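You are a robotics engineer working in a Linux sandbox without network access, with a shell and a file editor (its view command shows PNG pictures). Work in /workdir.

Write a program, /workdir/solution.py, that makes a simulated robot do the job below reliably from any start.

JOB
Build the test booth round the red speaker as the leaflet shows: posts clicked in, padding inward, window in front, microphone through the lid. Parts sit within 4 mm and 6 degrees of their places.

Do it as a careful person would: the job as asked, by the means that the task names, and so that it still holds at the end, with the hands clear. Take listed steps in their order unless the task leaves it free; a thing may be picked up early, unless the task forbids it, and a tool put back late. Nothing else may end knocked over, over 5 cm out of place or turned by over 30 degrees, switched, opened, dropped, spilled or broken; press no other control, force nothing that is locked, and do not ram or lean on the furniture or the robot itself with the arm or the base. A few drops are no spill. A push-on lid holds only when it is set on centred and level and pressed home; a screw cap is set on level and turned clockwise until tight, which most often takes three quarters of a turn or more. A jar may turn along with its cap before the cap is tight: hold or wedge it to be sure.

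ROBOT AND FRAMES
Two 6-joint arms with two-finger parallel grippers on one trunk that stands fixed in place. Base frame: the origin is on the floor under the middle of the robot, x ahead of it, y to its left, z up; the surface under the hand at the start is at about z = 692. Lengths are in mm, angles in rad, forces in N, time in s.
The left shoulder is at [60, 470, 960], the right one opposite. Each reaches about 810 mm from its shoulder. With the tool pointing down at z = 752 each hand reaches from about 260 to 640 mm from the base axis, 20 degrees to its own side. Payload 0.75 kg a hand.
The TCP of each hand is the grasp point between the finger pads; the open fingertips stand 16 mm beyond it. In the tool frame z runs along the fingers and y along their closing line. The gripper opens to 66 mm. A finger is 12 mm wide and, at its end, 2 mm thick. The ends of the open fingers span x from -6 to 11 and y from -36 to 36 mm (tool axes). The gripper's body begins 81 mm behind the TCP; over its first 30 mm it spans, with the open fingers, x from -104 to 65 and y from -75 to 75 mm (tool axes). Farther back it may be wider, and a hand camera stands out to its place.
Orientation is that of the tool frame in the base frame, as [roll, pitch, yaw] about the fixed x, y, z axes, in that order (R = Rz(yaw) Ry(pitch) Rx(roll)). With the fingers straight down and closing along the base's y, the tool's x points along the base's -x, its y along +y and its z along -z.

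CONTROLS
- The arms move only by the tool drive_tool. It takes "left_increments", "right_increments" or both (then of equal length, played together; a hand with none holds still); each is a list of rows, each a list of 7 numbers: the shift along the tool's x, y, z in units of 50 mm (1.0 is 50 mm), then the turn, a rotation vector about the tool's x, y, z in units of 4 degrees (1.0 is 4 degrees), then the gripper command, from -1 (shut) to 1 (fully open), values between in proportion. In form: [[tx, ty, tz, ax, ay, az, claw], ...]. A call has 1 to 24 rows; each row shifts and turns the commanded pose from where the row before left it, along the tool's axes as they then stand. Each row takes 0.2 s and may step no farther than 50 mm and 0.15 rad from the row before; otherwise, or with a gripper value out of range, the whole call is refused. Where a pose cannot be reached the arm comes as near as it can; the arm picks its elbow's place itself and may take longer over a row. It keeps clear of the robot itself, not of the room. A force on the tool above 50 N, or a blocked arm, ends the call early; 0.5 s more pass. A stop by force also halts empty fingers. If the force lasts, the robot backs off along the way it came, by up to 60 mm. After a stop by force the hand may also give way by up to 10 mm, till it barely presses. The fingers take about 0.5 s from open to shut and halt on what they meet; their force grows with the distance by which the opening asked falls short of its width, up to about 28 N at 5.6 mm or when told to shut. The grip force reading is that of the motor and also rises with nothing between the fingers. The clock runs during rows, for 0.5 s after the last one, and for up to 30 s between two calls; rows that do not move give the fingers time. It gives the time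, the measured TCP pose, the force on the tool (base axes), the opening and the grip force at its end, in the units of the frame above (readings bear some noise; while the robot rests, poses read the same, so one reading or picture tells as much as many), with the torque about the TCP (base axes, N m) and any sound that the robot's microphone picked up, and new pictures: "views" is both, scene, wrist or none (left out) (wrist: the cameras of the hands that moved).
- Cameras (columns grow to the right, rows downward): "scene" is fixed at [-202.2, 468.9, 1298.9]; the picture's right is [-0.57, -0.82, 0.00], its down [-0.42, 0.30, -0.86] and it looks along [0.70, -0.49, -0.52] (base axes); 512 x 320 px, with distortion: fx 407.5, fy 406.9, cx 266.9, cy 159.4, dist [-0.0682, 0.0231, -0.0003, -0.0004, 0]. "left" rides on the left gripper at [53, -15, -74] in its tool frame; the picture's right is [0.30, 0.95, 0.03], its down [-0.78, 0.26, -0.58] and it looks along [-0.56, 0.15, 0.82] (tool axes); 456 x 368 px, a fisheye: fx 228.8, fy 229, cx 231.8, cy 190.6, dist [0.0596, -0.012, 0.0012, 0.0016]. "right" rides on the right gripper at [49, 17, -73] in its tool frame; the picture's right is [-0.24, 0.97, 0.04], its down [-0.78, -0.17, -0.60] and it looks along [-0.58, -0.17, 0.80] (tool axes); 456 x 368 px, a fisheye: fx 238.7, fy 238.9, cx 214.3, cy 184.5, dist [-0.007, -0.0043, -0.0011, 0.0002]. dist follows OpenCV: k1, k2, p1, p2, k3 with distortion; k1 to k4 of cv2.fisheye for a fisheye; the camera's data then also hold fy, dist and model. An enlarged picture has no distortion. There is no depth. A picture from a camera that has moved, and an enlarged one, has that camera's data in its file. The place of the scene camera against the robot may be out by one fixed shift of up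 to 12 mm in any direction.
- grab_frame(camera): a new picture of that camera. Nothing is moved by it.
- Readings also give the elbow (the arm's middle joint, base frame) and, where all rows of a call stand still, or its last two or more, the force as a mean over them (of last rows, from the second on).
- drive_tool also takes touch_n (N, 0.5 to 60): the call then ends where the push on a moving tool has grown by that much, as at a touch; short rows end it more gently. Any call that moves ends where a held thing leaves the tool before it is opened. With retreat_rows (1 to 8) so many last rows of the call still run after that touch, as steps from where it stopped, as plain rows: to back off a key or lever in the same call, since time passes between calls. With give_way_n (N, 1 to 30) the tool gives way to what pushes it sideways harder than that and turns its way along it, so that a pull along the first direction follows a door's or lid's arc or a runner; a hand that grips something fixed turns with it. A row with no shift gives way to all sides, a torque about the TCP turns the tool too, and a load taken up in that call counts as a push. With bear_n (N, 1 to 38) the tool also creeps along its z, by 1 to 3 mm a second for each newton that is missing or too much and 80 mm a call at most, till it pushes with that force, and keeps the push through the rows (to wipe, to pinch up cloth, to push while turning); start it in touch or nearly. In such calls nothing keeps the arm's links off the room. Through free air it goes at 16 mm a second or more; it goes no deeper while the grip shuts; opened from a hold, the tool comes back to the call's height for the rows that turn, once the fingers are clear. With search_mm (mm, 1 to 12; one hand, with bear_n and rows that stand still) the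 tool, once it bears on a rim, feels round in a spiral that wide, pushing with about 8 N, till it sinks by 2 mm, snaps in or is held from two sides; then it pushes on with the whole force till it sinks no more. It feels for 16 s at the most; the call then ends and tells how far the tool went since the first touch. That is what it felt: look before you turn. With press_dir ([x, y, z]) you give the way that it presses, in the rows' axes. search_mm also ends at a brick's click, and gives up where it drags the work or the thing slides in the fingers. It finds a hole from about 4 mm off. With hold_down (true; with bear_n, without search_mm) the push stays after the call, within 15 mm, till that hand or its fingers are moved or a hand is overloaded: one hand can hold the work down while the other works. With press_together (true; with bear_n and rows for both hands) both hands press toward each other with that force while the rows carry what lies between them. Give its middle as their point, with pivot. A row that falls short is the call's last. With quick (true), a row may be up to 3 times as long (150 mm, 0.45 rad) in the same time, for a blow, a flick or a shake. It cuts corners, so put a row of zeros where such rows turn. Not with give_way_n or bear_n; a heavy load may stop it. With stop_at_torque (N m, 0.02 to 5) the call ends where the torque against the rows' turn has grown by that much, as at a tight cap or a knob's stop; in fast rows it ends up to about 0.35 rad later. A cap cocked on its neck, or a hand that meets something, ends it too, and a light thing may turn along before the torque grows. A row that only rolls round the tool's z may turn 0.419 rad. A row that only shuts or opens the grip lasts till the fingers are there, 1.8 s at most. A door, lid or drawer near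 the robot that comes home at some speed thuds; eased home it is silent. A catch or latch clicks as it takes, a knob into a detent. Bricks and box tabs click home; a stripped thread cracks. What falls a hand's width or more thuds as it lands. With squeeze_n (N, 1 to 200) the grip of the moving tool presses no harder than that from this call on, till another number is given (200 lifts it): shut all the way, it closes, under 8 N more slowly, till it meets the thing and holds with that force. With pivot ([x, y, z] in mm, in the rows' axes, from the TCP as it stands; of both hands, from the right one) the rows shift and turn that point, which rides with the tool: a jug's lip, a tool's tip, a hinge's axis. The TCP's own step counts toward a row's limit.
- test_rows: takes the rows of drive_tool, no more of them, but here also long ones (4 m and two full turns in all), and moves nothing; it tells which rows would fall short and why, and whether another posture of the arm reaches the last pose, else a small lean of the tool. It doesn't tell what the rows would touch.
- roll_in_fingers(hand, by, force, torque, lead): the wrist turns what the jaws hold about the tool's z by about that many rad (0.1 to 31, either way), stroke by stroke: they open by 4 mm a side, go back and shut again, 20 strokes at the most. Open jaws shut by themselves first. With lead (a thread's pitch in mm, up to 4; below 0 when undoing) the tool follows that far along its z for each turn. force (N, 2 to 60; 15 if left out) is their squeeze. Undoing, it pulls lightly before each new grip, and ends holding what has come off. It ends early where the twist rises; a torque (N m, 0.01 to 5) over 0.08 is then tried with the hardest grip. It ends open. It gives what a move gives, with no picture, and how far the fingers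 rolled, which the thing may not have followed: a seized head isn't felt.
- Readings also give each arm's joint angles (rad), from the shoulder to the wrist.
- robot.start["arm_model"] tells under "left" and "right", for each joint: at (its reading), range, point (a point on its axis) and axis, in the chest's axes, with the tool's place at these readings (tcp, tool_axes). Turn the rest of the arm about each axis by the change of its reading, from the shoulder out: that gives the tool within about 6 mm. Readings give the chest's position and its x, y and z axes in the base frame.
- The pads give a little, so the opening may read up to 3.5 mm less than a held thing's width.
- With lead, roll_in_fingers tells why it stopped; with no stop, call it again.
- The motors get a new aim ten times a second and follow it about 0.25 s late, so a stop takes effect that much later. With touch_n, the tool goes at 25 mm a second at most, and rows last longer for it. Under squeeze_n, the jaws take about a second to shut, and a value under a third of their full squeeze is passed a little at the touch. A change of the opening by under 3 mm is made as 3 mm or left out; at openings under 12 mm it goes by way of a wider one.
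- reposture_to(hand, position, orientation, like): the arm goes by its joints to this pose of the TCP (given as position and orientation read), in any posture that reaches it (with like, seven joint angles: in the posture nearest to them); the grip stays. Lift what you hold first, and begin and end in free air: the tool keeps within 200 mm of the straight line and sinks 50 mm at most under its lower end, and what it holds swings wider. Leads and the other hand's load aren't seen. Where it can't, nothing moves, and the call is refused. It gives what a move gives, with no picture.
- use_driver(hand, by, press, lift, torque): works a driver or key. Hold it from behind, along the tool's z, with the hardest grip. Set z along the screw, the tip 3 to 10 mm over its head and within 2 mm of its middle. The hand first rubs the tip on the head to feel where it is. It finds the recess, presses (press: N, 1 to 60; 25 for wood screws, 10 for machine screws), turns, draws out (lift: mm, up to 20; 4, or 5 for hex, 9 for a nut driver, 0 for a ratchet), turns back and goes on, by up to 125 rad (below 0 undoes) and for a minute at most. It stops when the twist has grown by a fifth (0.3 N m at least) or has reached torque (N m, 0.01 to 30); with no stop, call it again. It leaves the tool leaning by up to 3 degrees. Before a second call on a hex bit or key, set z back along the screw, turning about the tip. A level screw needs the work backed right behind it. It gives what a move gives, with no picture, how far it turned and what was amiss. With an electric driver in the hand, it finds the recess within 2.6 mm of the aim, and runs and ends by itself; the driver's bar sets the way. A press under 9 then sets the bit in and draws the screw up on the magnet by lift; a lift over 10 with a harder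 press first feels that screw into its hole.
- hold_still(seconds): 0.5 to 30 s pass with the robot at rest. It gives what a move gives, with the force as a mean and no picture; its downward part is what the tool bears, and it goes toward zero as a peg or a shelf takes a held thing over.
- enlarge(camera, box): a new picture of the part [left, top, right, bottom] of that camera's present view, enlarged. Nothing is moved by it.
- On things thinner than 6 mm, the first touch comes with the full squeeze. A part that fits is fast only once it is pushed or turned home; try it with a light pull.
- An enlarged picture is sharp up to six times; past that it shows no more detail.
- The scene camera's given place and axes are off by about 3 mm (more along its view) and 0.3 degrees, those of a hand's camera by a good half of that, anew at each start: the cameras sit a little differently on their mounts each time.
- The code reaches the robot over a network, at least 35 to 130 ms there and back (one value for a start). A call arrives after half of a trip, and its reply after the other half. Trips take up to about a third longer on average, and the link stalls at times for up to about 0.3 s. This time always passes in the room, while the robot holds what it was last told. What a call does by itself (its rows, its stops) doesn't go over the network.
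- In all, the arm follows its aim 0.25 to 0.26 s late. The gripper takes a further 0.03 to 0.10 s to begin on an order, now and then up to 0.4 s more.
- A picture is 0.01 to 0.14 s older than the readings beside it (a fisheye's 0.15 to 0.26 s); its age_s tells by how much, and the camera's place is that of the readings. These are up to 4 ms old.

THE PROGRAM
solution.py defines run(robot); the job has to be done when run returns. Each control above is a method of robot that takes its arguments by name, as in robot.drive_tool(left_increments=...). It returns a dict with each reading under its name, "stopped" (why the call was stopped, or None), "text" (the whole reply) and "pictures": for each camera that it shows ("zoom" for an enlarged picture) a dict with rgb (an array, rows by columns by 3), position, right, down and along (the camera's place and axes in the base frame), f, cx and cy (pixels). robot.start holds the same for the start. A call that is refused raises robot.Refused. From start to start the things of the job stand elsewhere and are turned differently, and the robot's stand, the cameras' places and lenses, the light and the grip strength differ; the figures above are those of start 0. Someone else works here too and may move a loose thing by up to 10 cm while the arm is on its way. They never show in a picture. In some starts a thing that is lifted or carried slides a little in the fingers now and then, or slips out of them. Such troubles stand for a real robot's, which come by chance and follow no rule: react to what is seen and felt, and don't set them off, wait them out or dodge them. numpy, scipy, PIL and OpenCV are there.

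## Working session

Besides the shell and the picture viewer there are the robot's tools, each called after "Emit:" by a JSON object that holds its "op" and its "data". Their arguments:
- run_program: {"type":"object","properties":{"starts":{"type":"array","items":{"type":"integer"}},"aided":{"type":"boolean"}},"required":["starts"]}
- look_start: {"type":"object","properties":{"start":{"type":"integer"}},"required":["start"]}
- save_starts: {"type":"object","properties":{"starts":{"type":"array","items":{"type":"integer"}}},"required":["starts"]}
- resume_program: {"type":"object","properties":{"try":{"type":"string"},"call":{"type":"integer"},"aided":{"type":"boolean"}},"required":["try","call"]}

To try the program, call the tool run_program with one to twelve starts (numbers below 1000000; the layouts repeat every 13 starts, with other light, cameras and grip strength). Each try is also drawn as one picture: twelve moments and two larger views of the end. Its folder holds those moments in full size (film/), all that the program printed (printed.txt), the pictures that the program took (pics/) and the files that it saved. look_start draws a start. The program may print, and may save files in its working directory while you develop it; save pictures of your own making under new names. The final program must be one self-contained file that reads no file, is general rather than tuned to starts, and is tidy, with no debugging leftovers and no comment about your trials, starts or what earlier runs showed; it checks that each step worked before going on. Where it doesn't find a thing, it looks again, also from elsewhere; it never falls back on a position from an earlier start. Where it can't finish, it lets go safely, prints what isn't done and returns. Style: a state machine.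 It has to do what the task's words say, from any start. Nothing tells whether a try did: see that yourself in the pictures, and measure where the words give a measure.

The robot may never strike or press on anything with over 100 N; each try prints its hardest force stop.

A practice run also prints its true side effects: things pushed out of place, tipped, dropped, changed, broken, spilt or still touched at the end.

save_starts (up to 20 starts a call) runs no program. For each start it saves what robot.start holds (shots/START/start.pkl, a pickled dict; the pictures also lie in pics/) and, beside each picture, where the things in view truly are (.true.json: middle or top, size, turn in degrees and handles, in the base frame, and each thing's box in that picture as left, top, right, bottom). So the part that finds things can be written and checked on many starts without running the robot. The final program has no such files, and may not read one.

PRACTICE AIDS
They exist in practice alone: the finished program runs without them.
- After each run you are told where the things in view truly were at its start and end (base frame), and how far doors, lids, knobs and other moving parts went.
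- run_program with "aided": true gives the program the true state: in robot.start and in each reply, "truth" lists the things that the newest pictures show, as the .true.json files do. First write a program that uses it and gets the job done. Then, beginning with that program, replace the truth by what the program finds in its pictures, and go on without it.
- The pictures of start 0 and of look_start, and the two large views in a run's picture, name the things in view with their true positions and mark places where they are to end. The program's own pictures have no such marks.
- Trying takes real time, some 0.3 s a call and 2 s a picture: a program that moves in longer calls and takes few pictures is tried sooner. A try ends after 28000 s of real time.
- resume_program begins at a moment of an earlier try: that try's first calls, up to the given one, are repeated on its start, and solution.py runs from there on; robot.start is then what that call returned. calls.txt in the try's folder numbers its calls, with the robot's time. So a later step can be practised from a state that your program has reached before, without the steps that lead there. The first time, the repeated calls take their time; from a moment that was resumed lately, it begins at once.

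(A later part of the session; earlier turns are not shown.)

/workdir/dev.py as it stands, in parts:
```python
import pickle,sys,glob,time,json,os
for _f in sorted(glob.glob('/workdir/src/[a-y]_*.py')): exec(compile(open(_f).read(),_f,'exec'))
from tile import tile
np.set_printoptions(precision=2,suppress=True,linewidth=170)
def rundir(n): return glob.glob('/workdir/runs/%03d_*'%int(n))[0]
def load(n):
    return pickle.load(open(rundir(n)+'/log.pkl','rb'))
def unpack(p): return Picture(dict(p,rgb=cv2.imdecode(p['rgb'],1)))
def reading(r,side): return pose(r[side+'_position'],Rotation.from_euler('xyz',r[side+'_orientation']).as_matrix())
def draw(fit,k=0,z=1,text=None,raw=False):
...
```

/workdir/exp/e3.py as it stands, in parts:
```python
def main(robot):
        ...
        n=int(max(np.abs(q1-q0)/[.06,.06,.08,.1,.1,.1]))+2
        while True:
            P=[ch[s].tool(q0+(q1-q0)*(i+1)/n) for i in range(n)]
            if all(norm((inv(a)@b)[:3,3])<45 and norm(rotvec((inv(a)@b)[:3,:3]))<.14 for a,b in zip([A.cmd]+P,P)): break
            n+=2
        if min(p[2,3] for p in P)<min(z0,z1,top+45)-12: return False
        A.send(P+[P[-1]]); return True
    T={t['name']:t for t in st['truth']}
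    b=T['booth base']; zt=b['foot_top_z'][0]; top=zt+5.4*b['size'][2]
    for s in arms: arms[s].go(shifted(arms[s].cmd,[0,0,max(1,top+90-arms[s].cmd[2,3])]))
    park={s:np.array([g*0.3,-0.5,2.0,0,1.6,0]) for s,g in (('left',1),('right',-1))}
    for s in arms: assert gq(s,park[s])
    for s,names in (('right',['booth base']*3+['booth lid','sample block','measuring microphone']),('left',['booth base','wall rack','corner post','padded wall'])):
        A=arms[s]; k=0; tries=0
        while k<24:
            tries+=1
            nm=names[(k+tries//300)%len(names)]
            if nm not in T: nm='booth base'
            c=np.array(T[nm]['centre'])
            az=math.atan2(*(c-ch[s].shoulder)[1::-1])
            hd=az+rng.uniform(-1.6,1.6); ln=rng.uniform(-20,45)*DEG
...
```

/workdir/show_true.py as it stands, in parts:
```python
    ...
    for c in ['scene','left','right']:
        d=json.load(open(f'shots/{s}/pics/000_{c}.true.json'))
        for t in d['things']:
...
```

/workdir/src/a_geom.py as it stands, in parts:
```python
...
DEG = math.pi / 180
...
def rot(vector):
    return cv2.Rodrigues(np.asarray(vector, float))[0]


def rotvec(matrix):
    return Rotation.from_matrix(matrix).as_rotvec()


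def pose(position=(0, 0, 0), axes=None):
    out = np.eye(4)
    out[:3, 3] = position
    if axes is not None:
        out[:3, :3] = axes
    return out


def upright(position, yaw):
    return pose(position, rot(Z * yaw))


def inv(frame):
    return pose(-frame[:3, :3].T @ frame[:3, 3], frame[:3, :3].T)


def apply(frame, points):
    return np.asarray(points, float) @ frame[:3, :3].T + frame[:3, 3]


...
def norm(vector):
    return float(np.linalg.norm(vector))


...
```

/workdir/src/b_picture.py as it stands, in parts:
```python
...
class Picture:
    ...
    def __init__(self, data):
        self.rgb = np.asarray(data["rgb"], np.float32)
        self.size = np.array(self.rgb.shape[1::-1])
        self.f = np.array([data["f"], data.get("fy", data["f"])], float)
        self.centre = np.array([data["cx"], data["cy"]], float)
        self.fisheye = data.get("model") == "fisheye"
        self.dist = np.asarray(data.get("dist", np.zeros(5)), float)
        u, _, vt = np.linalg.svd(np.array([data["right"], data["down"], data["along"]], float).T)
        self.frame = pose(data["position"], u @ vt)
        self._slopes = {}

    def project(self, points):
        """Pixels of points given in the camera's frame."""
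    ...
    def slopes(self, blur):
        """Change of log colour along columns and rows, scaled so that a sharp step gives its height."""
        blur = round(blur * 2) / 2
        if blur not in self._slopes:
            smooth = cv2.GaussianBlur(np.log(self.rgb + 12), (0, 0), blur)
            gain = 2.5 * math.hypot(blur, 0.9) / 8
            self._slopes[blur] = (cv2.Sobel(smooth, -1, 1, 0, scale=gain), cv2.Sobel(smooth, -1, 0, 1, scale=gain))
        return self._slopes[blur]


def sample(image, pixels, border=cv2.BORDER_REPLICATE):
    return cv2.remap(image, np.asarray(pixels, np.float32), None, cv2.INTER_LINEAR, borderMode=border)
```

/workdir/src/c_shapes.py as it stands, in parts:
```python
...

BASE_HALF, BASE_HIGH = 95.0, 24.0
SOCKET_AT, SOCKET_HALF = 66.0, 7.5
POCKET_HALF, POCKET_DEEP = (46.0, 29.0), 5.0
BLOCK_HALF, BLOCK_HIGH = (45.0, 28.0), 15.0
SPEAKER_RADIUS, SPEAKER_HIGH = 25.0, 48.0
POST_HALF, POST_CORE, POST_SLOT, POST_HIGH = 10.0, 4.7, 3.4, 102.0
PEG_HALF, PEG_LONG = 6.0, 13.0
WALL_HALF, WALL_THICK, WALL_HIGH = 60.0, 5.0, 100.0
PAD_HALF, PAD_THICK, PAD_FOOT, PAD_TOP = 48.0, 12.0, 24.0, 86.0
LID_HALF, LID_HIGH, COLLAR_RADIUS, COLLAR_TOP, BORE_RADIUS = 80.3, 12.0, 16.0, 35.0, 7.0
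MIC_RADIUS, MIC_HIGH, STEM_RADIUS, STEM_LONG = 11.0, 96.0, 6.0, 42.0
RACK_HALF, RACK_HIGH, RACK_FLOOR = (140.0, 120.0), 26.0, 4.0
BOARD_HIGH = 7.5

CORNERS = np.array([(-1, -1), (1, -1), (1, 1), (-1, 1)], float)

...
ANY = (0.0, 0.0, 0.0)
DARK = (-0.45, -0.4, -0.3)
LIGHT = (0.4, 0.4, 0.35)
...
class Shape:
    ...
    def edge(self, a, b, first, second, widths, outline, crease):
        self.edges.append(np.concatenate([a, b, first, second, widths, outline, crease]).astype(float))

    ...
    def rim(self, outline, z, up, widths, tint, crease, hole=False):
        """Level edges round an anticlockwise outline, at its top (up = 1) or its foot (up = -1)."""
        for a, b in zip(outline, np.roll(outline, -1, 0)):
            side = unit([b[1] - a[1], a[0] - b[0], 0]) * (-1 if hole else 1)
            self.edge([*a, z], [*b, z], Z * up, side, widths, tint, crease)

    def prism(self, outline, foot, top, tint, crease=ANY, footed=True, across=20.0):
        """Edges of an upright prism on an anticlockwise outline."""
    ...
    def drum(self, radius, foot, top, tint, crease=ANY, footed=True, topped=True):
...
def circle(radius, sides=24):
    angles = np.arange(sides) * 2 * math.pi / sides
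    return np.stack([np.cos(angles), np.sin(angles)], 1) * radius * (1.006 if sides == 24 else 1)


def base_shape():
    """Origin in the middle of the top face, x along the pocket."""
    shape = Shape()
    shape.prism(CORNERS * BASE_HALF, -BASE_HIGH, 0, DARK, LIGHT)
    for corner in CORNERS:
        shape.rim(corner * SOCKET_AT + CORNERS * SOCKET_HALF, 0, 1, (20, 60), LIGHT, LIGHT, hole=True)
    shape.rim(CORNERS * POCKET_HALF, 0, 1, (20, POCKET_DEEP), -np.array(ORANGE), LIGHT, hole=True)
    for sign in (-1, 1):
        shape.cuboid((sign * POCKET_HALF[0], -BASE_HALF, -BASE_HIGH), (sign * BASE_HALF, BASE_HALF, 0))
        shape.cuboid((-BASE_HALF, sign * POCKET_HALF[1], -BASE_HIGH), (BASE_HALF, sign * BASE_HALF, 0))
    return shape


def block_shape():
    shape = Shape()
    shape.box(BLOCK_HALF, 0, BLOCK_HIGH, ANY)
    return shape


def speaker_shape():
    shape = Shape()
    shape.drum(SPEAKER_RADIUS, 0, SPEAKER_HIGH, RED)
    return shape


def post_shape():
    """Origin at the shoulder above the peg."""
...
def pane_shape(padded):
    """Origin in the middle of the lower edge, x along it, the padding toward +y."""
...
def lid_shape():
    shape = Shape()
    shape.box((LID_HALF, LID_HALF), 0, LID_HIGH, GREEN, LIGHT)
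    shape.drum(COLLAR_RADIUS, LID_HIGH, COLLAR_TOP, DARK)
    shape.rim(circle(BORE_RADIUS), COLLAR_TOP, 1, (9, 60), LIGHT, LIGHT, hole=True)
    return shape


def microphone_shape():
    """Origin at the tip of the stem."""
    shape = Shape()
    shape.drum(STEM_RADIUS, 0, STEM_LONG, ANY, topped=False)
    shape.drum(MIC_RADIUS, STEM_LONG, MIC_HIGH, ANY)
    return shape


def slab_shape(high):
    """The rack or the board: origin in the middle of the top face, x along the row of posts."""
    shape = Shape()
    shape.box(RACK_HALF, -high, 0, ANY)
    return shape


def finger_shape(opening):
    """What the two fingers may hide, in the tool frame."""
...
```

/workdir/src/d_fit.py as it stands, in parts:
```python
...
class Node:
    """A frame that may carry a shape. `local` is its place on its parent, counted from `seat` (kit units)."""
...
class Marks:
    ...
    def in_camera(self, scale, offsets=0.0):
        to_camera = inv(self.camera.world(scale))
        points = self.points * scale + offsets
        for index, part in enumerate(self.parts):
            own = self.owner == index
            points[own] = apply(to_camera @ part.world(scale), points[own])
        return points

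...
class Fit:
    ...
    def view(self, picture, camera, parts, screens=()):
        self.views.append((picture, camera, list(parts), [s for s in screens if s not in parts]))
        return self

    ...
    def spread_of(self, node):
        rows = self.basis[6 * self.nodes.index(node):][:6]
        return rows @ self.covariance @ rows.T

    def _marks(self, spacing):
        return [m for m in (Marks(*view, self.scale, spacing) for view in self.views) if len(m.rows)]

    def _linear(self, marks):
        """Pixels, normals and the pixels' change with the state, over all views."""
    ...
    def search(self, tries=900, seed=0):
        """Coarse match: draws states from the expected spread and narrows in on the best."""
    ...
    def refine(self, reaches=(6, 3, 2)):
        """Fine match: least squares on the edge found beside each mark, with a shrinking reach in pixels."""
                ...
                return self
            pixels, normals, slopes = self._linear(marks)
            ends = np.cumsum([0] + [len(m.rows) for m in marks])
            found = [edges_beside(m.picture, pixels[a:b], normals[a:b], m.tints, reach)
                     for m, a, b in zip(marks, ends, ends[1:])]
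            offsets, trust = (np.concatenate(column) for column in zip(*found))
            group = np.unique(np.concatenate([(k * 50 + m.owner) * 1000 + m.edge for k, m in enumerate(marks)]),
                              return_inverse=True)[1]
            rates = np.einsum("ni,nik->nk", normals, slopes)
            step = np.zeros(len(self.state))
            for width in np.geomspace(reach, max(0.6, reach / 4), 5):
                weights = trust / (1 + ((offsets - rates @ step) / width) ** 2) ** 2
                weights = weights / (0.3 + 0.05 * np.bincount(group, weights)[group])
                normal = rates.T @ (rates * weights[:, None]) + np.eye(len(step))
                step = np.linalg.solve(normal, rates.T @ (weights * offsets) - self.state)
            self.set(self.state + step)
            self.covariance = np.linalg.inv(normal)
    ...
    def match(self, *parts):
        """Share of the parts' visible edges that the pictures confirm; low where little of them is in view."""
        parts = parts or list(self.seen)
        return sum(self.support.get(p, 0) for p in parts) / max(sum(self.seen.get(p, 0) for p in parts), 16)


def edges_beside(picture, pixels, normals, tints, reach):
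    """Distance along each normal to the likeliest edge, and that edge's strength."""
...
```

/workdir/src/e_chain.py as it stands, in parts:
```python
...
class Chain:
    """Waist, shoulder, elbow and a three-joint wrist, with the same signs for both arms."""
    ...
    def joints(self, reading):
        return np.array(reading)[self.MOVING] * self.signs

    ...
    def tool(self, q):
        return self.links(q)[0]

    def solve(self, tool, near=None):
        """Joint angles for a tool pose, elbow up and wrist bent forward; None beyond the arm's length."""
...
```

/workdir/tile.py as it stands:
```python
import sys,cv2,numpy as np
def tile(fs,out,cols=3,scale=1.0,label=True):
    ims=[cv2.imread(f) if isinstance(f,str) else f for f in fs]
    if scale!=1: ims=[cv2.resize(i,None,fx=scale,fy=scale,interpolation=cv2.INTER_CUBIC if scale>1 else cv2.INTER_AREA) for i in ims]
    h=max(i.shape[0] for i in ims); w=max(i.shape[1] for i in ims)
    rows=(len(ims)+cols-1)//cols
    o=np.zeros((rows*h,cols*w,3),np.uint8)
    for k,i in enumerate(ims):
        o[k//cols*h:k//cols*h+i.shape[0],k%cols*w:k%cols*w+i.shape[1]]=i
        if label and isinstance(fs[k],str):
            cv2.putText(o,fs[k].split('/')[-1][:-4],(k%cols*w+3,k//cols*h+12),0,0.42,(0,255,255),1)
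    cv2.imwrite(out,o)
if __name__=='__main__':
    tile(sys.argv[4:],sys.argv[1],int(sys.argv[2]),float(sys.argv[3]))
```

```bash
cd /workdir; python3 - <<'E'
s=open('dev.py').read()
s=s.replace("""def rundir(n): return glob.glob('/workdir/runs/%03d_*'%int(n))[0]
def load(n):
    return pickle.load(open(rundir(n)+'/log.pkl','rb'))""","""def rundir(n,s='*'): return glob.glob('/workdir/runs/%03d_start%s'%(int(n),s))[0]
def load(n,s='*'):
    return pickle.load(open(rundir(n,s)+'/log.pkl','rb'))
def truth_of(log):
    T={}
    for n,k,r in log:
        if n!='note':
            for t in r.get('truth',[]): T[t['name'],tuple(t['centre'])]=t
    return list(T.values())
def true_scale(T):
    g=lambda n:[t for t in T if t['name']==n][0]['size']
    s=(g('booth base')[0]+g('wall rack')[0]+g('wall rack')[1]+g('clear window')[0]+g('sample block')[0])/(190+240+280+120+90)
    h=(g('corner post')[2]+g('clear window')[2]+g('measuring microphone')[2]+g('red speaker')[2])/(115+100+96+48)
    return np.array([s,s,h])
""")
open('dev.py','w').write(s)
E
cat > exp/lay.py <<'E'
import sys; sys.path.insert(0,'/workdir')
from dev import *
L={}
for s in range(20):
    for c in ('scene','left','right'):
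        for t in json.load(open(f'shots/{s}/pics/000_{c}.true.json'))['things']:
            L.setdefault(s%13,{})[t['name'],tuple(t['centre'])]=t
for st in (12,6,3,10):
    for t in truth_of(load(5,st)): L[st][t['name'],tuple(t['centre'])]=t
L={k:list(v.values()) for k,v in L.items()}
pickle.dump(L,open('layouts.pkl','wb'))
acc={}
for k,T in L.items():
    sc=true_scale(T); g=lambda n:sorted([t for t in T if t['name']==n],key=lambda t:t['centre'][0])
    r=g('wall rack')[0]; R=upright([*r['centre'][:2],r['foot_top_z'][0]],(r['yaw']+90)*DEG); b=g('booth base')[0]
    print(k,len(T),sc.round(3)[1:]*100,'rack-base',np.subtract(r['centre'],b['centre'])[:2],r['yaw']+90,[('board',np.subtract(t['centre'],b['centre'])[:2],t['yaw']+90) for t in g('lid board')],[('leaf',np.subtract(t['centre'],b['centre'])[:2],t['yaw']+90,t['size']) for t in g('test booth leaflet')])
    for n in set(t['name'] for t in T):
        for i,t in enumerate(g(n)):
            acc.setdefault((n,i),[]).append(np.r_[apply(inv(R),t['centre'])[:2]/sc[0],t['size']/sc,(np.array(t['foot_top_z'])-R[2,3])/sc[2]])
for k,v in sorted(acc.items()): print(k,np.mean(v,0),np.std(v,0)[:2])
E
python3 exp/lay.py
```

```text
0 16 [89.1 94.2] rack-base [-24. 236.] 12.0 [('board', array([  38., -277.]), 12.0)] [('leaf', array([267.,  -9.]), 11.0, [401.0, 184.0, 242.0])]
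1 16 [92.  92.8] rack-base [ 46. 267.] -10.0 [('board', array([-109., -224.]), -16.0)] [('leaf', array([244., -42.]), -12.0, [402.0, 185.0, 244.0])]
2 15 [92.4 94.2] rack-base [-21. 289.] 7.0 [('board', array([  36., -239.]), 12.0)] []
3 16 [88.9 90. ] rack-base [-54. 241.] 16.0 [('board', array([ -59., -260.]), -6.0)] [('leaf', array([216., -60.]), 3.0, [390.0, 179.0, 238.0])]
4 18 [102.1 101.4] rack-base [ 26. 291.] 7.0 [('board', array([  75., -267.]), -8.0)] [('leaf', array([354.,  97.]), 9.0, [430.0, 197.0, 259.0])]
5 15 [ 92.2 101.9] rack-base [ 17. 258.] -9.0 [('board', array([ -59., -269.]), -8.0)] []
6 16 [ 89.9 107. ] rack-base [ -3. 258.] 20.0 [('board', array([  48., -223.]), 10.0)] [('leaf', array([343., -31.]), 12.0, [409.0, 187.0, 277.0])]
7 14 [100.5 104.5] rack-base [-78. 246.] 14.0 [] []
8 16 [88.9 95. ] rack-base [ 25. 234.] 9.0 [('board', array([  58., -254.]), 8.0)] [('leaf', array([288.,  39.]), 8.0, [394.0, 181.0, 240.0])]
9 16 [92.8 92.8] rack-base [-54. 240.] 15.0 [('board', array([  43., -293.]), -9.0)] [('leaf', array([246.,  43.]), 8.0, [410.0, 188.0, 242.0])]
10 16 [102.1 111.7] rack-base [ 60. 283.] 5.0 [('board', array([  -4., -287.]), -12.0)] [('leaf', array([352.,  10.]), -4.0, [439.0, 201.0, 289.0])]
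11 14 [90.9 99.4] rack-base [ 33. 272.] 0.0 [] []
12 16 [100.   99.2] rack-base [-26. 289.] -2.0 [('board', array([ -67., -335.]), -2.0)] [('leaf', array([253., -45.]), -1.0, [433.0, 199.0, 259.0])]
('booth base', 0) [ -25.81 -278.05  190.06  190.06   24.15    0.     24.06] [39.76 16.44]
('booth lid', 0) [ -13.44 -577.69  160.51  160.51   35.29    7.31   42.6 ] [52.82 29.66]
('clear window', 0) [-99.93  50.08 119.5    4.99  99.94   3.59 103.74] [0.56 0.51]
('clear window', 1) [-100.61   48.88  119.53    4.9    99.61    2.96  103.56] [0. 0.]
('corner post', 0) [-99.98 -75.06  19.9   19.9  114.65  13.   127.74] [0.53 0.62]
('corner post', 1) [-33.83 -74.99  19.9   19.9  114.65  13.   127.74] [0.6  0.51]
('corner post', 2) [ 32.13 -74.94  19.9   19.9  114.65  13.   127.74] [0.59 0.44]
('corner post', 3) [ 98.1  -74.83  19.9   19.9  114.65  13.   127.74] [0.55 0.58]
('lid board', 0) [ -60.17 -563.75  240.32  280.11   35.28    0.     35.17] [51.14 26.26]
('measuring microphone', 0) [-172.62 -640.28   21.95   21.95   96.28    7.31  103.67] [60.29 41.86]
('padded wall', 0) [-41.62  50.13 119.5   16.95  99.94   3.18 103.74] [0.47 0.36]
('padded wall', 1) [ 24.41  50.04 119.5   16.95  99.94   3.18 103.74] [0.48 0.44]
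('padded wall', 2) [ 85.46  50.11 119.5   16.95  99.94   3.18 103.74] [17.8   0.61]
('padded wall', 3) [ 90.06  50.14 119.53  16.66  99.61   2.96 103.56] [0. 0.]
('red speaker', 0) [-138.34 -464.53   49.84   49.84   48.14    7.24   55.54] [36.55 36.13]
('sample block', 0) [-154.4  -553.55   90.11   55.99   14.87    7.24   22.19] [51.23 36.57]
('test booth leaflet', 0) [ 260.67 -318.66  438.88  201.34  259.17    0.    258.93] [26.19 62.74]
('wall rack', 0) [ -0.     0.   240.24 280.09  25.93   0.    25.86] [0. 0.]
```

```bash
cd /workdir; sed -i 's/^WALL_HALF, WALL_THICK, WALL_HIGH = .*/WALL_HALF, WALL_THICK, WALL_HIGH = 59.75, 5.0, 100.0/' src/c_shapes.py
cat >> dev.py <<'E'
def true_scene(T,sc,rng=None):
    N=[];sp={}
    for t in T:
        n=t['name']; c=np.array(t['centre']); y=t['yaw']*DEG; z0,z1=t['foot_top_z']; zf=(z0+z1+2*c[2])/4
        mk=lambda sh,h,off=0: Node(n,sh,upright([c[0],c[1],zf-h/2*sc[2]+off*sc[2]],y))
        s=[.4,.4,.25,0,0,.4]
        if n=='booth base': o=mk(base_shape(),24,24)
        elif n=='wall rack': o=mk(slab_shape(RACK_HIGH),26,26); o.local=o.local@upright([0,0,0],np.pi/2)
        elif n=='lid board': o=mk(slab_shape(BOARD_HIGH),35.2,BOARD_HIGH); o.local=o.local@upright([0,0,0],np.pi/2)
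        elif n=='sample block': o=mk(block_shape(),15)
        elif n=='red speaker': o=mk(speaker_shape(),48.1); s[5]=0
        elif n=='booth lid': o=mk(lid_shape(),35.3)
        elif n=='measuring microphone': o=mk(microphone_shape(),96.3); s=[.4,.4,.25,.4,.4,0]
        elif n=='corner post': o=mk(post_shape(),114.7,PEG_LONG); s=[.4,.4,.25,.1,.1,.5]
        elif n=='clear window': o=mk(pane_shape(False),100); s=[.4,.4,.25,.3,0,.5]
        elif n=='padded wall':
            o=mk(pane_shape(True),100); o.local=pose(c,rot(Z*(y+np.pi))@rot(-X*t['tilt']*DEG))@pose([0,-6*sc[0],-50*sc[2]]); s=[.4,.6,.4,.5,0,.5]
        else: continue
        N.append(o); sp[o]=s
    return N,sp
E
cat > exp/cal.py <<'E'
import sys; sys.path.insert(0,'/workdir')
from dev import *
out={}
for st in (12,6,3,10):
    log=load(5,st); T=truth_of(log); sc=true_scale(T); N,sp=true_scene(T,sc)
    V=[]
    for i,(n,k,r) in enumerate(log):
        if n=='drive_tool': last=r; cmd=log[i+1][2][1]
        if n=='enlarge':
            side=k['camera']; pic=unpack(r['pictures']['zoom']); Tr=reading(last,side)
            hand=Node('hand',finger_shape(66),Tr,scaled=False); cam=Node('cam',None,inv(Tr)@pic.frame,hand)
            f=Fit(sc,{hand:[8,8,8,2.5,2.5,2.5]}).view(pic,cam,N,[hand]).search().refine()
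            D=inv(Tr)@hand.local
            V.append(dict(side=side,pic=pic,read=Tr,hand=hand,cam=cam,q=last[side+'_joint angles'],cmd=cmd,match=f.match(),name=log[i+1][2],force=last[side+'_force']))
            V[-1]['im']=draw(f,text='%d %.2f'%(len(V)-1,f.match()))
    print(st,[round(v['match'],2) for v in V])
    out[st]=dict(V=V,N=N,sp=sp,sc=sc,start=log[0][2])
pickle.dump(out,open('/tmp/cal.pkl','wb'))
V=out[12]['V']
tile([V[i]['im'] for i in (3,4,5,11,25,26,27,30)],'v/a.png',4)
E
python3 exp/cal.py
```

```text
bash:  1445 Killed                     python3 exp/cal.py
```

View /workdir/v/a.png

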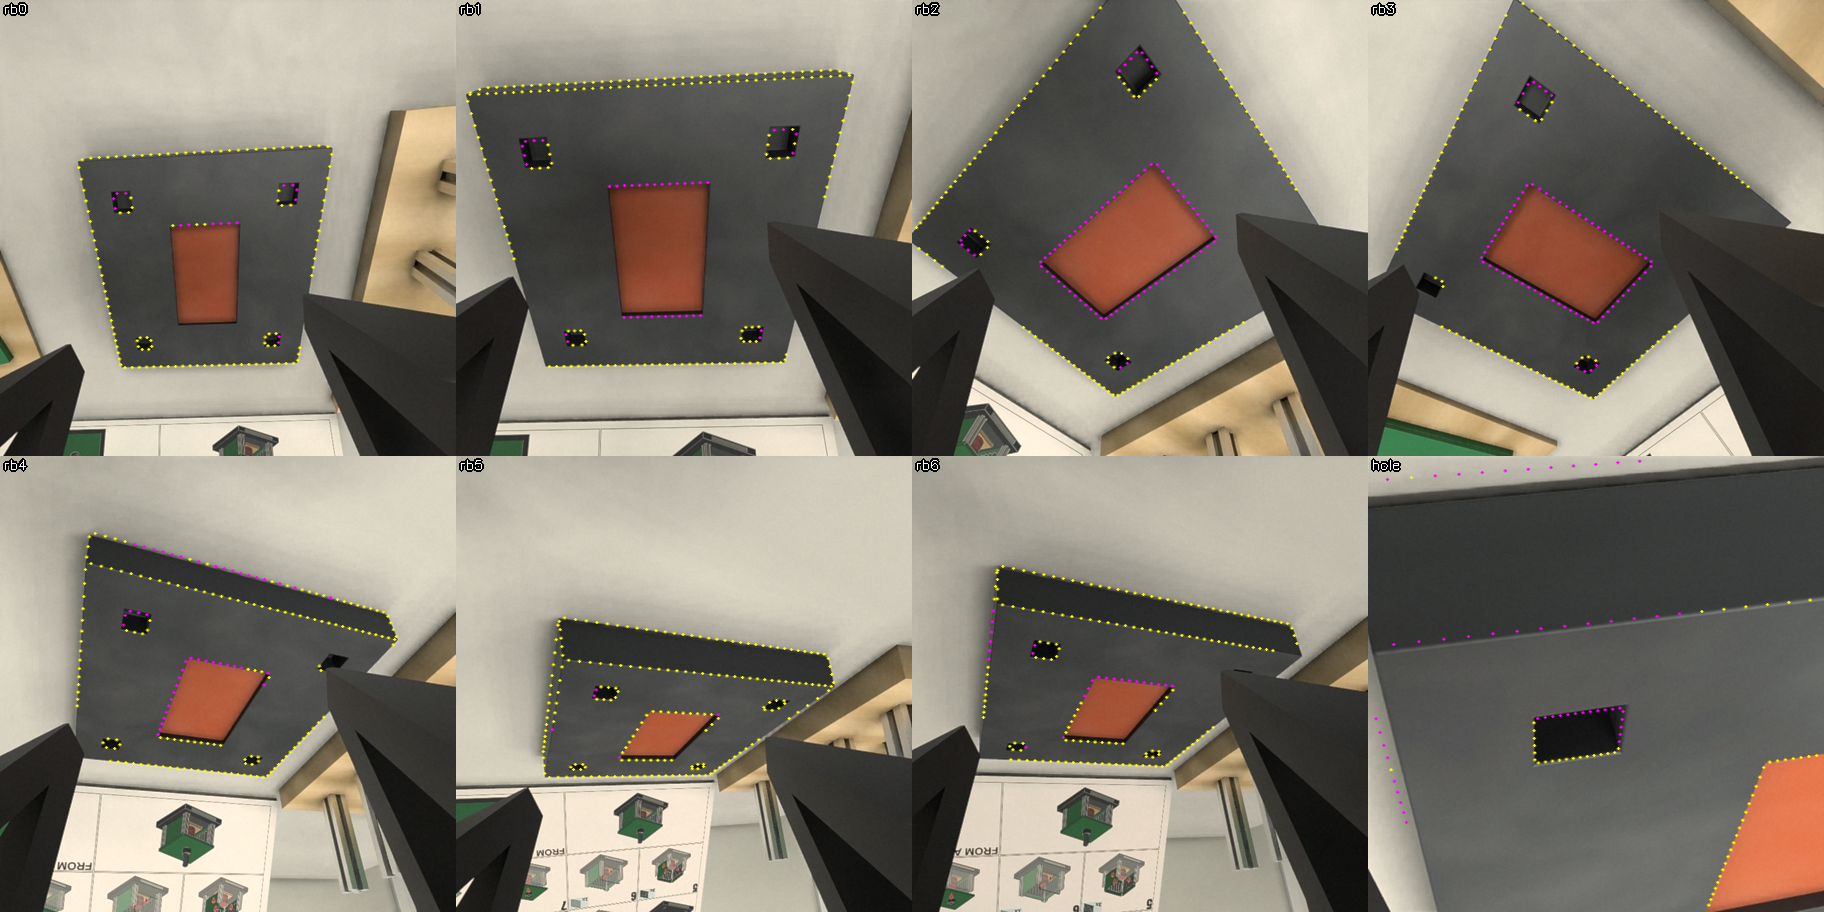

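```bash
cd /workdir; python3 - <<'E'
s=open('src/b_picture.py').read()
a=s.index("        blur = round(blur * 2) / 2"); b=s.index("def sample")
s=s[:a]+'''        smooth = cv2.GaussianBlur(np.log(self.rgb + 12), (0, 0), blur)
        gain = 2.5 * math.hypot(blur, 0.9) / 8
        return cv2.Sobel(smooth, -1, 1, 0, scale=gain), cv2.Sobel(smooth, -1, 0, 1, scale=gain)


'''+s[b:]
s=s.replace("        self._slopes = {}\n","")
open('src/b_picture.py','w').write(s)
s=open('exp/cal.py').read()
s=s.replace("pic=pic,","pic=r['pictures']['zoom'],")
open('exp/cal.py','w').write(s)
E
rm v/a.png; time python3 exp/cal.py
```

```text
12 [0.99, 0.88, 0.98, 0.75, 0.8, 0.85, 0.97, 0.93, 0.94, 0.77, 0.7, 0.81, 1.0, 0.92, 0.98, 0.75, 0.92, 0.91, 0.97, 0.92, 0.95, 0.8, 0.9, 0.7, 0.81, 0.91, 0.87, 0.93, 0.93, 0.92, 0.92, 0.9, 0.92, 0.86, 0.97, 0.93, 0.87, 0.96, 0.93, 0.93, 0.95, 0.89, 0.93, 0.84, 0.87, 0.9, 0.94, 0.88]
6 [0.89, 0.85, 0.88, 0.84, 0.78, 0.66, 0.89, 0.85, 0.86, 0.84, 0.66, 0.71, 0.87, 0.94, 0.87, 0.87, 0.68, 0.74, 0.87, 0.78, 0.86, 0.78, 0.63, 0.7, 0.88, 0.91, 0.95, 0.94, 0.94, 0.89, 0.92, 0.94, 0.87, 0.91, 0.92, 0.93, 0.87, 0.89, 0.89, 0.86, 0.93, 0.92, 0.89, 0.91, 0.87, 0.9, 0.92, 0.93]
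3 [0.83, 0.83, 0.82, 0.75, 0.75, 0.76, 0.77, 0.87, 0.86, 0.84, 0.75, 0.72, 0.88, 0.88, 0.82, 0.75, 0.82, 0.77, 0.82, 0.97, 0.95, 0.81, 0.76, 0.72, 0.81, 0.83, 0.87, 0.78, 0.87, 0.75, 0.76, 0.86, 0.89, 0.94, 0.88, 0.87, 0.99, 0.86, 0.8, 0.85, 0.88, 0.87, 0.89, 0.81, 0.98, 0.87, 0.79, 0.85]
10 [0.89, 0.88, 0.85, 0.87, 0.71, 0.72, 0.82, 0.84, 0.85, 0.75, 0.81, 0.76, 0.97, 0.84, 0.95, 0.75, 0.78, 0.69, 0.89, 0.88, 0.92, 0.83, 0.73, 0.79, 0.82, 0.92, 0.93, 0.94, 0.83, 0.89, 0.94, 0.86, 0.88, 0.89, 0.9, 0.93, 0.9, 0.88, 0.87, 0.89, 0.91, 0.84, 0.79, 0.89, 0.85, 0.82, 0.9, 0.89]
real	0m26.308s
user	0m49.346s
sys	0m1.868s
```

View /workdir/v/a.png

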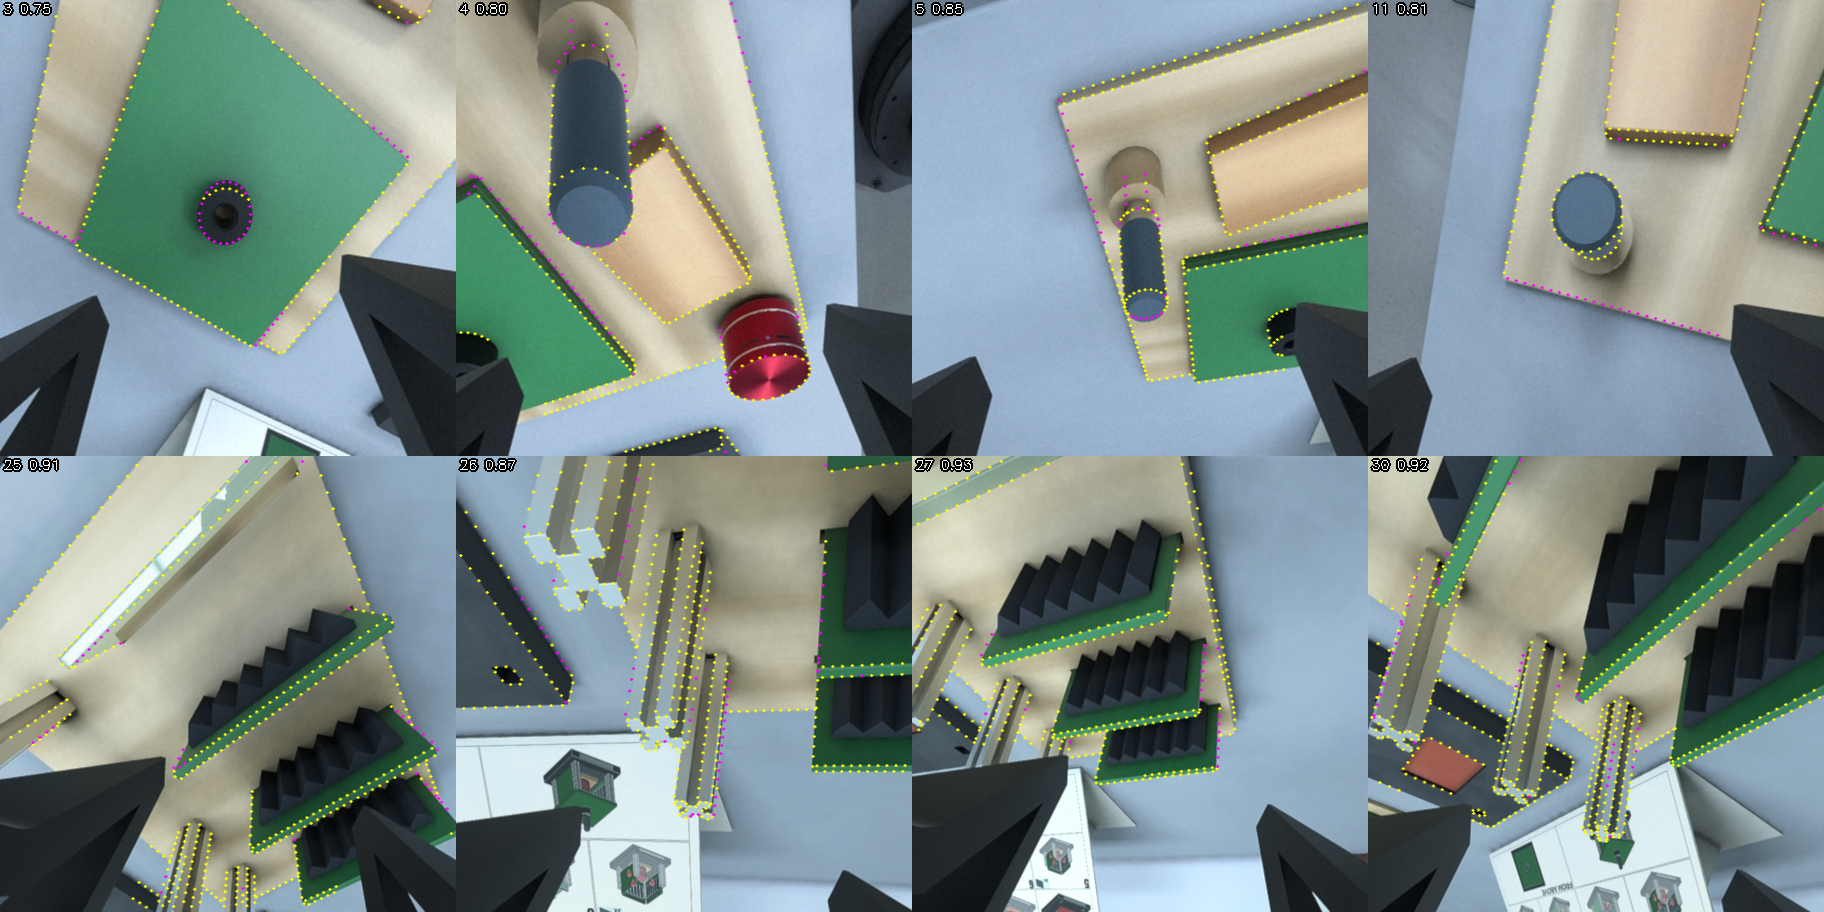

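```bash
cd /workdir; python3 - <<'E'
s=open('src/c_shapes.py').read()
s=s.replace("MIC_RADIUS, MIC_HIGH, STEM_RADIUS, STEM_LONG = 11.0, 96.0, 6.0, 42.0","MIC_RADIUS, MIC_HIGH, STEM_RADIUS, STEM_LONG = 11.0, 96.0, 6.0, 44.0\nCAP_RADIUS, CAP_FOOT = 8.0, 92.0")
s=s.replace("""    shape.drum(MIC_RADIUS, STEM_LONG, MIC_HIGH, ANY)
""","""    shape.drum(MIC_RADIUS, STEM_LONG, CAP_FOOT, ANY, topped=False)
    shape.rim(circle(CAP_RADIUS), MIC_HIGH, 1, (CAP_RADIUS, 60), ANY, ANY)
""")
s=s.replace("80.3, 12.0, 16.0, 35.0, 7.0","80.3, 12.0, 15.0, 35.0, 7.0")
open('src/c_shapes.py','w').write(s)
E
cat > exp/bundle.py <<'E'
import sys; sys.path.insert(0,'/workdir')
import dev
from dev import *
out=pickle.load(open('/tmp/cal.pkl','rb'))
DIMS='BASE_HIGH SOCKET_AT SOCKET_HALF POCKET_HALF:0 POCKET_HALF:1 BLOCK_HALF:0 BLOCK_HALF:1 BLOCK_HIGH SPEAKER_RADIUS SPEAKER_HIGH POST_HALF POST_CORE POST_SLOT POST_HIGH WALL_HALF WALL_THICK LID_HALF LID_HIGH COLLAR_RADIUS COLLAR_TOP BORE_RADIUS MIC_RADIUS MIC_HIGH STEM_RADIUS STEM_LONG CAP_RADIUS RACK_HALF:0 RACK_HALF:1 RACK_HIGH BOARD_HIGH'.split()
def addv(d,v):
    if ':' in d:
        n,i=d.split(':'); t=list(getattr(dev,n)); t[int(i)]+=v; setattr(dev,n,tuple(t)); return t[int(i)]
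    setattr(dev,d,getattr(dev,d)+v); return getattr(dev,d)
def shapes(): return {'booth base':base_shape(),'wall rack':slab_shape(dev.RACK_HIGH),'lid board':slab_shape(dev.BOARD_HIGH),'sample block':block_shape(),'red speaker':speaker_shape(),'booth lid':lid_shape(),'measuring microphone':microphone_shape(),'corner post':post_shape(),'clear window':pane_shape(False),'padded wall':pane_shape(True)}
nd=len(DIMS)+3; cur=np.zeros(nd)
F={st:Fit(o['sc'],o['sp'],(.002,.003)) for st,o in out.items()}
off=np.cumsum([nd]+[len(f.state) for f in F.values()])
for it in range(4):
    S=shapes(); dS=[]
    for d in DIMS: addv(d,.1); dS.append(shapes()); addv(d,-.1)
    H=np.eye(off[-1]); g=-np.concatenate([cur*0]+[f.state for f in F.values()])
    for si,(st,o) in enumerate(out.items()):
        G=F[st]
        for n in o['N']: n.shape=S[n.name]
        for v in o['V']:
            pic=unpack(v['pic']); pic.centre+=cur[-3:-1]; pic.f*=1+cur[-1]/1000
            f=Fit(G.scale,{v['hand']:[8,8,8,2.5,2.5,2.5]}).view(pic,v['cam'],o['N'],[v['hand']]).refine((3,2))
            v['match']=f.match(); v['cov']=f.spread_of(v['hand'])
            m=f._marks(7)[0]; px,nn,Jh=f._linear([m]); Jo=G._linear([m])[2]
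            offs,tr=edges_beside(pic,px,nn,m.tints,4 if it<2 else 2)
            Jd=np.zeros((len(px),2,nd)); Jd[:,0,-3]=1; Jd[:,1,-2]=1; Jd[:,:,-1]=(px-pic.centre)/1000
            for k,S2 in enumerate(dS):
                dp=np.zeros((len(px),3))
                for i,p in enumerate(m.parts):
                    E=np.array(S[p.name].edges); E2=np.array(S2[p.name].edges)
                    if np.abs(E-E2)[:,:6].max()<1e-9 and S[p.name].drums==S2[p.name].drums: continue
                    sel=np.where((m.owner==i)&(m.edge<len(E)))[0]; e=E[m.edge[sel]]; de=(E2-E)[m.edge[sel]]
                    sh=(np.linalg.norm(m.points[sel]-e[:,:3],axis=1)/np.linalg.norm(e[:,3:6]-e[:,:3],axis=1))[:,None]
                    dp[sel]=de[:,:3]*(1-sh)+de[:,3:6]*sh
                    for j in np.where((m.owner==i)&(m.edge>=len(E)))[0]:
                        for a,b in zip(S[p.name].drums,S2[p.name].drums):
                            if abs(a[0]-norm(m.points[j,:2]))<.01: dp[j,:2]=m.points[j,:2]*(b[0]/a[0]-1)
                if dp.any(): Jd[:,:,k]=(pic.project(m.in_camera(G.scale,dp*G.scale))-px)*10
            J=np.einsum('ni,nik->nk',nn,np.concatenate([Jh,Jd,Jo],2))
            w=tr/(1+(offs/(2 if it<2 else .8))**2)**2
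            A=J.T@(J*w[:,None]); b=J.T@(w*offs); A[:6,:6]+=np.eye(6)
            K=A[6:,:6]@np.linalg.inv(A[:6,:6]); idx=np.r_[0:nd,off[si]:off[si+1]]
            H[np.ix_(idx,idx)]+=A[6:,6:]-K@A[:6,6:]; g[idx]+=b[6:]-K@b[:6]
    x=np.linalg.solve(H,g); cur+=x[:nd]; sd=np.sqrt(np.diag(np.linalg.inv(H)))
    vals=[addv(d,x[k]) for k,d in enumerate(DIMS)]
    for si,G in enumerate(F.values()): G.set(G.state+x[off[si]:off[si+1]])
    print(it,np.mean([v['match'] for o in out.values() for v in o['V']]),cur[-3:],sd[nd-3:nd])
print(', '.join('%s %.2f(%.2f)'%a for a in zip(DIMS,vals,sd)))
for st,G in F.items(): print(st,out[st]['sc']*100,G.scale*100); out[st]['sc']=G.scale
for o in out.values():
    for v in o['V']: v.pop('im',None)
pickle.dump(out,open('cal2.pkl','wb'))
E
time python3 exp/bundle.py
```

```text
0 0.850798939481793 [-0.37 -0.35 -0.56] [0.08 0.14 0.32]
1 0.9208517773000066 [-0.41 -0.41 -0.65] [0.08 0.13 0.3 ]
2 0.9312382833053712 [-0.41 -0.33 -0.5 ] [0.08 0.14 0.32]
3 0.9324162762150094 [-0.4  -0.3  -0.37] [0.08 0.14 0.32]
BASE_HIGH 22.64(0.06), SOCKET_AT 66.13(0.02), SOCKET_HALF 7.42(0.02), POCKET_HALF:0 45.92(0.04), POCKET_HALF:1 28.83(0.04), BLOCK_HALF:0 44.82(0.04), BLOCK_HALF:1 27.78(0.03), BLOCK_HIGH 14.29(0.08), SPEAKER_RADIUS 24.81(0.03), SPEAKER_HIGH 47.99(0.15), POST_HALF 9.91(0.01), POST_CORE 4.72(0.02), POST_SLOT 3.26(0.01), POST_HIGH 101.74(0.10), WALL_HALF 59.58(0.04), WALL_THICK 4.79(0.01), LID_HALF 80.34(0.04), LID_HIGH 10.54(0.05), COLLAR_RADIUS 16.74(0.04), COLLAR_TOP 34.05(0.10), BORE_RADIUS 7.52(0.15), MIC_RADIUS 10.90(0.02), MIC_HIGH 96.23(0.19), STEM_RADIUS 6.14(0.05), STEM_LONG 46.20(0.18), CAP_RADIUS 9.00(0.02), RACK_HALF:0 140.25(0.05), RACK_HALF:1 120.20(0.05), RACK_HIGH 25.64(0.07), BOARD_HIGH 6.67(0.06)
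12 [100.   100.    99.16] [99.9  99.9  99.24]
6 [ 89.89  89.89 106.96] [ 89.65  89.65 107.06]
3 [88.91 88.91 89.97] [88.75 88.75 89.77]
10 [102.07 102.07 111.7 ] [101.91 101.91 111.69]
real	0m55.598s
user	1m49.318s
sys	0m0.286s
```

```bash
cd /workdir; python3 - <<'E'
s=open('src/c_shapes.py').read()
a=s.index("BASE_HALF, BASE_HIGH"); b=s.index("CORNERS =")
s=s[:a]+'''BASE_HALF, BASE_HIGH, BASE_SIDE = 95.0, 24.0, 22.7
SOCKET_AT, SOCKET_HALF = 66.1, 7.4
POCKET_HALF, POCKET_DEEP = (45.9, 28.85), 5.0
BLOCK_HALF, BLOCK_HIGH = (44.8, 27.8), 14.5
SPEAKER_RADIUS, SPEAKER_HIGH = 24.8, 48.0
POST_HALF, POST_CORE, POST_SLOT, POST_HIGH = 9.9, 4.72, 3.26, 101.7
PEG_HALF, PEG_LONG = 6.5, 13.0
WALL_HALF, WALL_THICK, WALL_HIGH = 59.6, 4.8, 100.0
PAD_HALF, PAD_THICK, PAD_FOOT, PAD_TOP = 48.0, 12.0, 24.0, 86.0
LID_HALF, LID_HIGH, COLLAR_RADIUS, COLLAR_TOP, BORE_RADIUS = 80.35, 10.6, 16.8, 34.4, 7.5
MIC_RADIUS, MIC_HIGH, STEM_RADIUS, STEM_LONG = 10.9, 96.2, 6.1, 46.2
CAP_RADIUS, CAP_FOOT = 9.0, 92.0
RACK_HALF, RACK_HIGH, RACK_FLOOR = (140.25, 120.2), 25.7, 3.6
BOARD_HIGH = 7.0

'''+s[b:]
s=s.replace("shape.prism(CORNERS * BASE_HALF, -BASE_HIGH, 0, DARK, LIGHT)","shape.prism(CORNERS * BASE_HALF, -BASE_SIDE, 0, DARK, LIGHT)")
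open('src/c_shapes.py','w').write(s)
s=open('src/b_picture.py').read()
s=s.replace('np.array([data["cx"], data["cy"]], float)','np.array([data["cx"], data["cy"]], float) - 0.5')
open('src/b_picture.py','w').write(s)
E
cat > exp/err.py <<'E'
import sys; sys.path.insert(0,'/workdir')
from dev import *
out=pickle.load(open('cal2.pkl','rb'))
for st,o in out.items():
  s0=o['start']; chest=pose(s0['chest position'],np.array(s0['chest axes']).T)
  for side in ('left','right'):
    ch=Chain(s0['arm_model'][side],chest)
    V=[v for v in o['V'] if v['side']==side]
    E=[];HE=[];FK=[];DQ=[];Q=[];CM=[];CW=[]
    for v in V:
        T=v['read']; H=v['hand'].local; q=ch.joints(v['q'])
        E.append(np.r_[H[:3,3]-T[:3,3],rotvec(H[:3,:3]@T[:3,:3].T)/DEG])
        C=v['cam'].local; HE.append(np.r_[C[:3,3],rotvec(C[:3,:3]@V[0]['cam'].local[:3,:3].T)/DEG])
        F=ch.tool(q); FK.append(np.r_[F[:3,3]-T[:3,3],rotvec(F[:3,:3]@T[:3,:3].T)/DEG])
        DQ.append((ch.solve(H,q)-ch.solve(T,q))/DEG); Q.append(q); CM.append((ch.solve(T,q)-ch.solve(v['cmd'],q))/DEG)
    print(st,side,ch.shoulder,np.array([ch.upper,ch.fore,ch.hand,ch.crook*100]))
    for n,a in (('err',E),('handeye',HE),('fk-read',FK),('dq true-read',DQ),('read-cmd',CM)): print('  %-13s'%n,np.mean(a,0),np.std(a,0))
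E
python3 exp/err.py
```

```text
12 left [ 60.  469.9 959.9] [305.85 300.02 199.75  19.6 ]
  err           [-3.16 -2.99 -1.63  3.37 -1.19 -0.39] [2.19 2.51 3.2  0.53 0.68 0.78]
  handeye       [ 53.42  -9.81 -74.18   0.01   0.02   0.04] [0.14 0.15 0.16 0.05 0.05 0.05]
  fk-read       [-0.06 -0.13 -0.1   0.02  0.01 -0.04] [0.35 0.3  0.43 0.06 0.06 0.06]
  dq true-read  [-1.62  0.85 -1.68  4.21  1.75 -1.79] [0.15 0.67 1.18 0.5  0.78 0.6 ]
  read-cmd      [ 0.08  0.55 -0.22 -0.27  0.23 -0.06] [0.24 0.68 0.78 0.35 0.58 0.47]
12 right [  60.  -470.1  959.9] [305.87 299.98 199.74  19.59]
  err           [-1.93  0.49 -0.4  -1.07 -0.44  0.33] [2.12 2.6  1.66 0.4  0.87 0.34]
  handeye       [ 45.05  10.   -70.06  -0.04   0.08  -0.02] [0.19 0.14 0.17 0.05 0.05 0.04]
  fk-read       [ 0.03 -0.15  0.   -0.02  0.01  0.05] [0.22 0.29 0.35 0.05 0.07 0.07]
  dq true-read  [ 0.58 -0.43  0.67 -1.5  -0.53  0.68] [0.42 0.36 0.55 0.14 0.45 0.35]
  read-cmd      [-0.13  0.58  0.01  0.69  0.17 -0.43] [0.26 0.64 0.47 0.38 0.32 0.39]
6 left [ 60.  469.9 960. ] [305.85 300.05 199.75  19.58]
  err           [ 2.97  6.33  5.01 -4.54  3.69  2.69] [2.85 2.77 5.52 1.08 1.21 0.95]
  handeye       [ 49.37 -18.35 -70.94   0.05   0.02   0.06] [0.14 0.18 0.15 0.05 0.04 0.04]
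  fk-read       [-0.04 -0.07 -0.01  0.04  0.01 -0.06] [0.18 0.28 0.3  0.06 0.07 0.06]
  dq true-read  [ 2.76 -0.31  0.11 -6.22  0.86  0.22] [0.21 0.39 0.56 0.28 0.36 0.37]
  read-cmd      [ 0.15 -0.    0.58 -0.52 -0.07  0.21] [0.23 0.59 0.49 0.42 0.26 0.47]
6 right [  60.  -470.1  960. ] [305.89 299.98 199.75  19.59]
  err           [-2.12  2.57 -0.2   0.47 -0.6  -3.17] [2.05 3.2  0.68 0.91 1.06 0.5 ]
  handeye       [ 50.13   7.78 -70.77   0.02  -0.01   0.02] [0.16 0.14 0.16 0.04 0.04 0.04]
  fk-read       [-0.07 -0.17  0.07  0.    0.02  0.04] [0.3  0.25 0.33 0.05 0.08 0.05]
  dq true-read  [ 0.54 -0.57  0.77 -0.49 -0.93  4.02] [0.4  0.77 1.02 0.15 0.52 0.42]
  read-cmd      [-0.18  0.24  0.03  0.67  0.14 -0.23] [0.23 0.54 0.6  0.38 0.29 0.4 ]
3 left [ 59.9 470.1 959.9] [305.88 300.04 199.74  19.59]
  err           [ 0.99  0.17 -0.38  0.4  -0.74 -2.14] [1.39 1.39 0.64 0.5  0.63 0.3 ]
  handeye       [ 45.92 -16.94 -68.82   0.12  -0.01  -0.06] [0.22 0.19 0.16 0.07 0.04 0.03]
  fk-read       [-0.15  0.15 -0.19  0.03  0.03 -0.05] [0.32 0.26 0.3  0.06 0.08 0.06]
  dq true-read  [-0.02 -0.11  0.25  0.29 -0.61  2.21] [0.14 0.34 0.62 0.24 0.26 0.28]
  read-cmd      [ 0.01  0.35 -0.3   0.17  0.4  -0.  ] [0.24 0.47 0.41 0.32 0.28 0.44]
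3 right [  59.9 -469.9  959.9] [305.8  300.01 199.77  19.6 ]
  err           [ 0.82 -3.33 -2.22  2.51  1.62 -2.15] [3.71 3.75 3.92 1.1  1.88 1.17]
  handeye       [ 46.01   6.14 -74.31   0.     0.04  -0.05] [0.18 0.22 0.13 0.04 0.05 0.05]
  fk-read       [-0.18  0.18 -0.24 -0.01  0.05  0.04] [0.29 0.33 0.36 0.08 0.06 0.06]
  dq true-read  [-1.56 -0.53  1.26  4.93 -1.65 -2.27] [0.24 0.44 0.59 0.67 0.42 0.82]
  read-cmd      [-0.21 -0.08  0.27  0.97 -0.09 -0.78] [0.26 0.64 0.43 0.98 0.42 0.86]
10 left [ 59.9 470.  959.9] [305.85 300.03 199.65  19.6 ]
  err           [ 1.99  1.05  2.61 -2.94  1.07  3.23] [2.03 1.67 2.22 0.49 0.84 0.27]
  handeye       [ 50.18 -17.34 -72.94   0.03   0.    -0.01] [0.14 0.15 0.16 0.04 0.05 0.04]
  fk-read       [-0.25  0.07 -0.19  0.05  0.05 -0.03] [0.25 0.31 0.45 0.06 0.06 0.04]
  dq true-read  [ 0.79 -0.41  0.17 -2.01 -0.68 -2.69] [0.19 0.48 0.76 0.22 0.38 0.24]
  read-cmd      [ 0.03  0.32  0.11 -0.15  0.26  0.09] [0.29 0.64 0.62 0.57 0.32 0.48]
10 right [  59.9 -470.   959.9] [305.83 300.04 199.76  19.6 ]
  err           [-2.38  3.54 -1.6  -1.16 -1.72 -0.76] [2.51 4.79 2.71 1.28 1.22 0.74]
  handeye       [ 50.57   7.7  -73.02  -0.02   0.04  -0.05] [0.15 0.16 0.18 0.04 0.04 0.04]
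  fk-read       [-0.13  0.04 -0.26 -0.03  0.03  0.07] [0.24 0.29 0.33 0.07 0.06 0.06]
  dq true-read  [ 1.38 -0.81  1.27 -2.55 -1.88  2.5 ] [0.7  0.91 1.51 0.27 1.05 0.59]
  read-cmd      [-0.27  0.28  0.18  0.75 -0.03 -0.53] [0.32 0.65 0.59 0.38 0.3  0.51]
```

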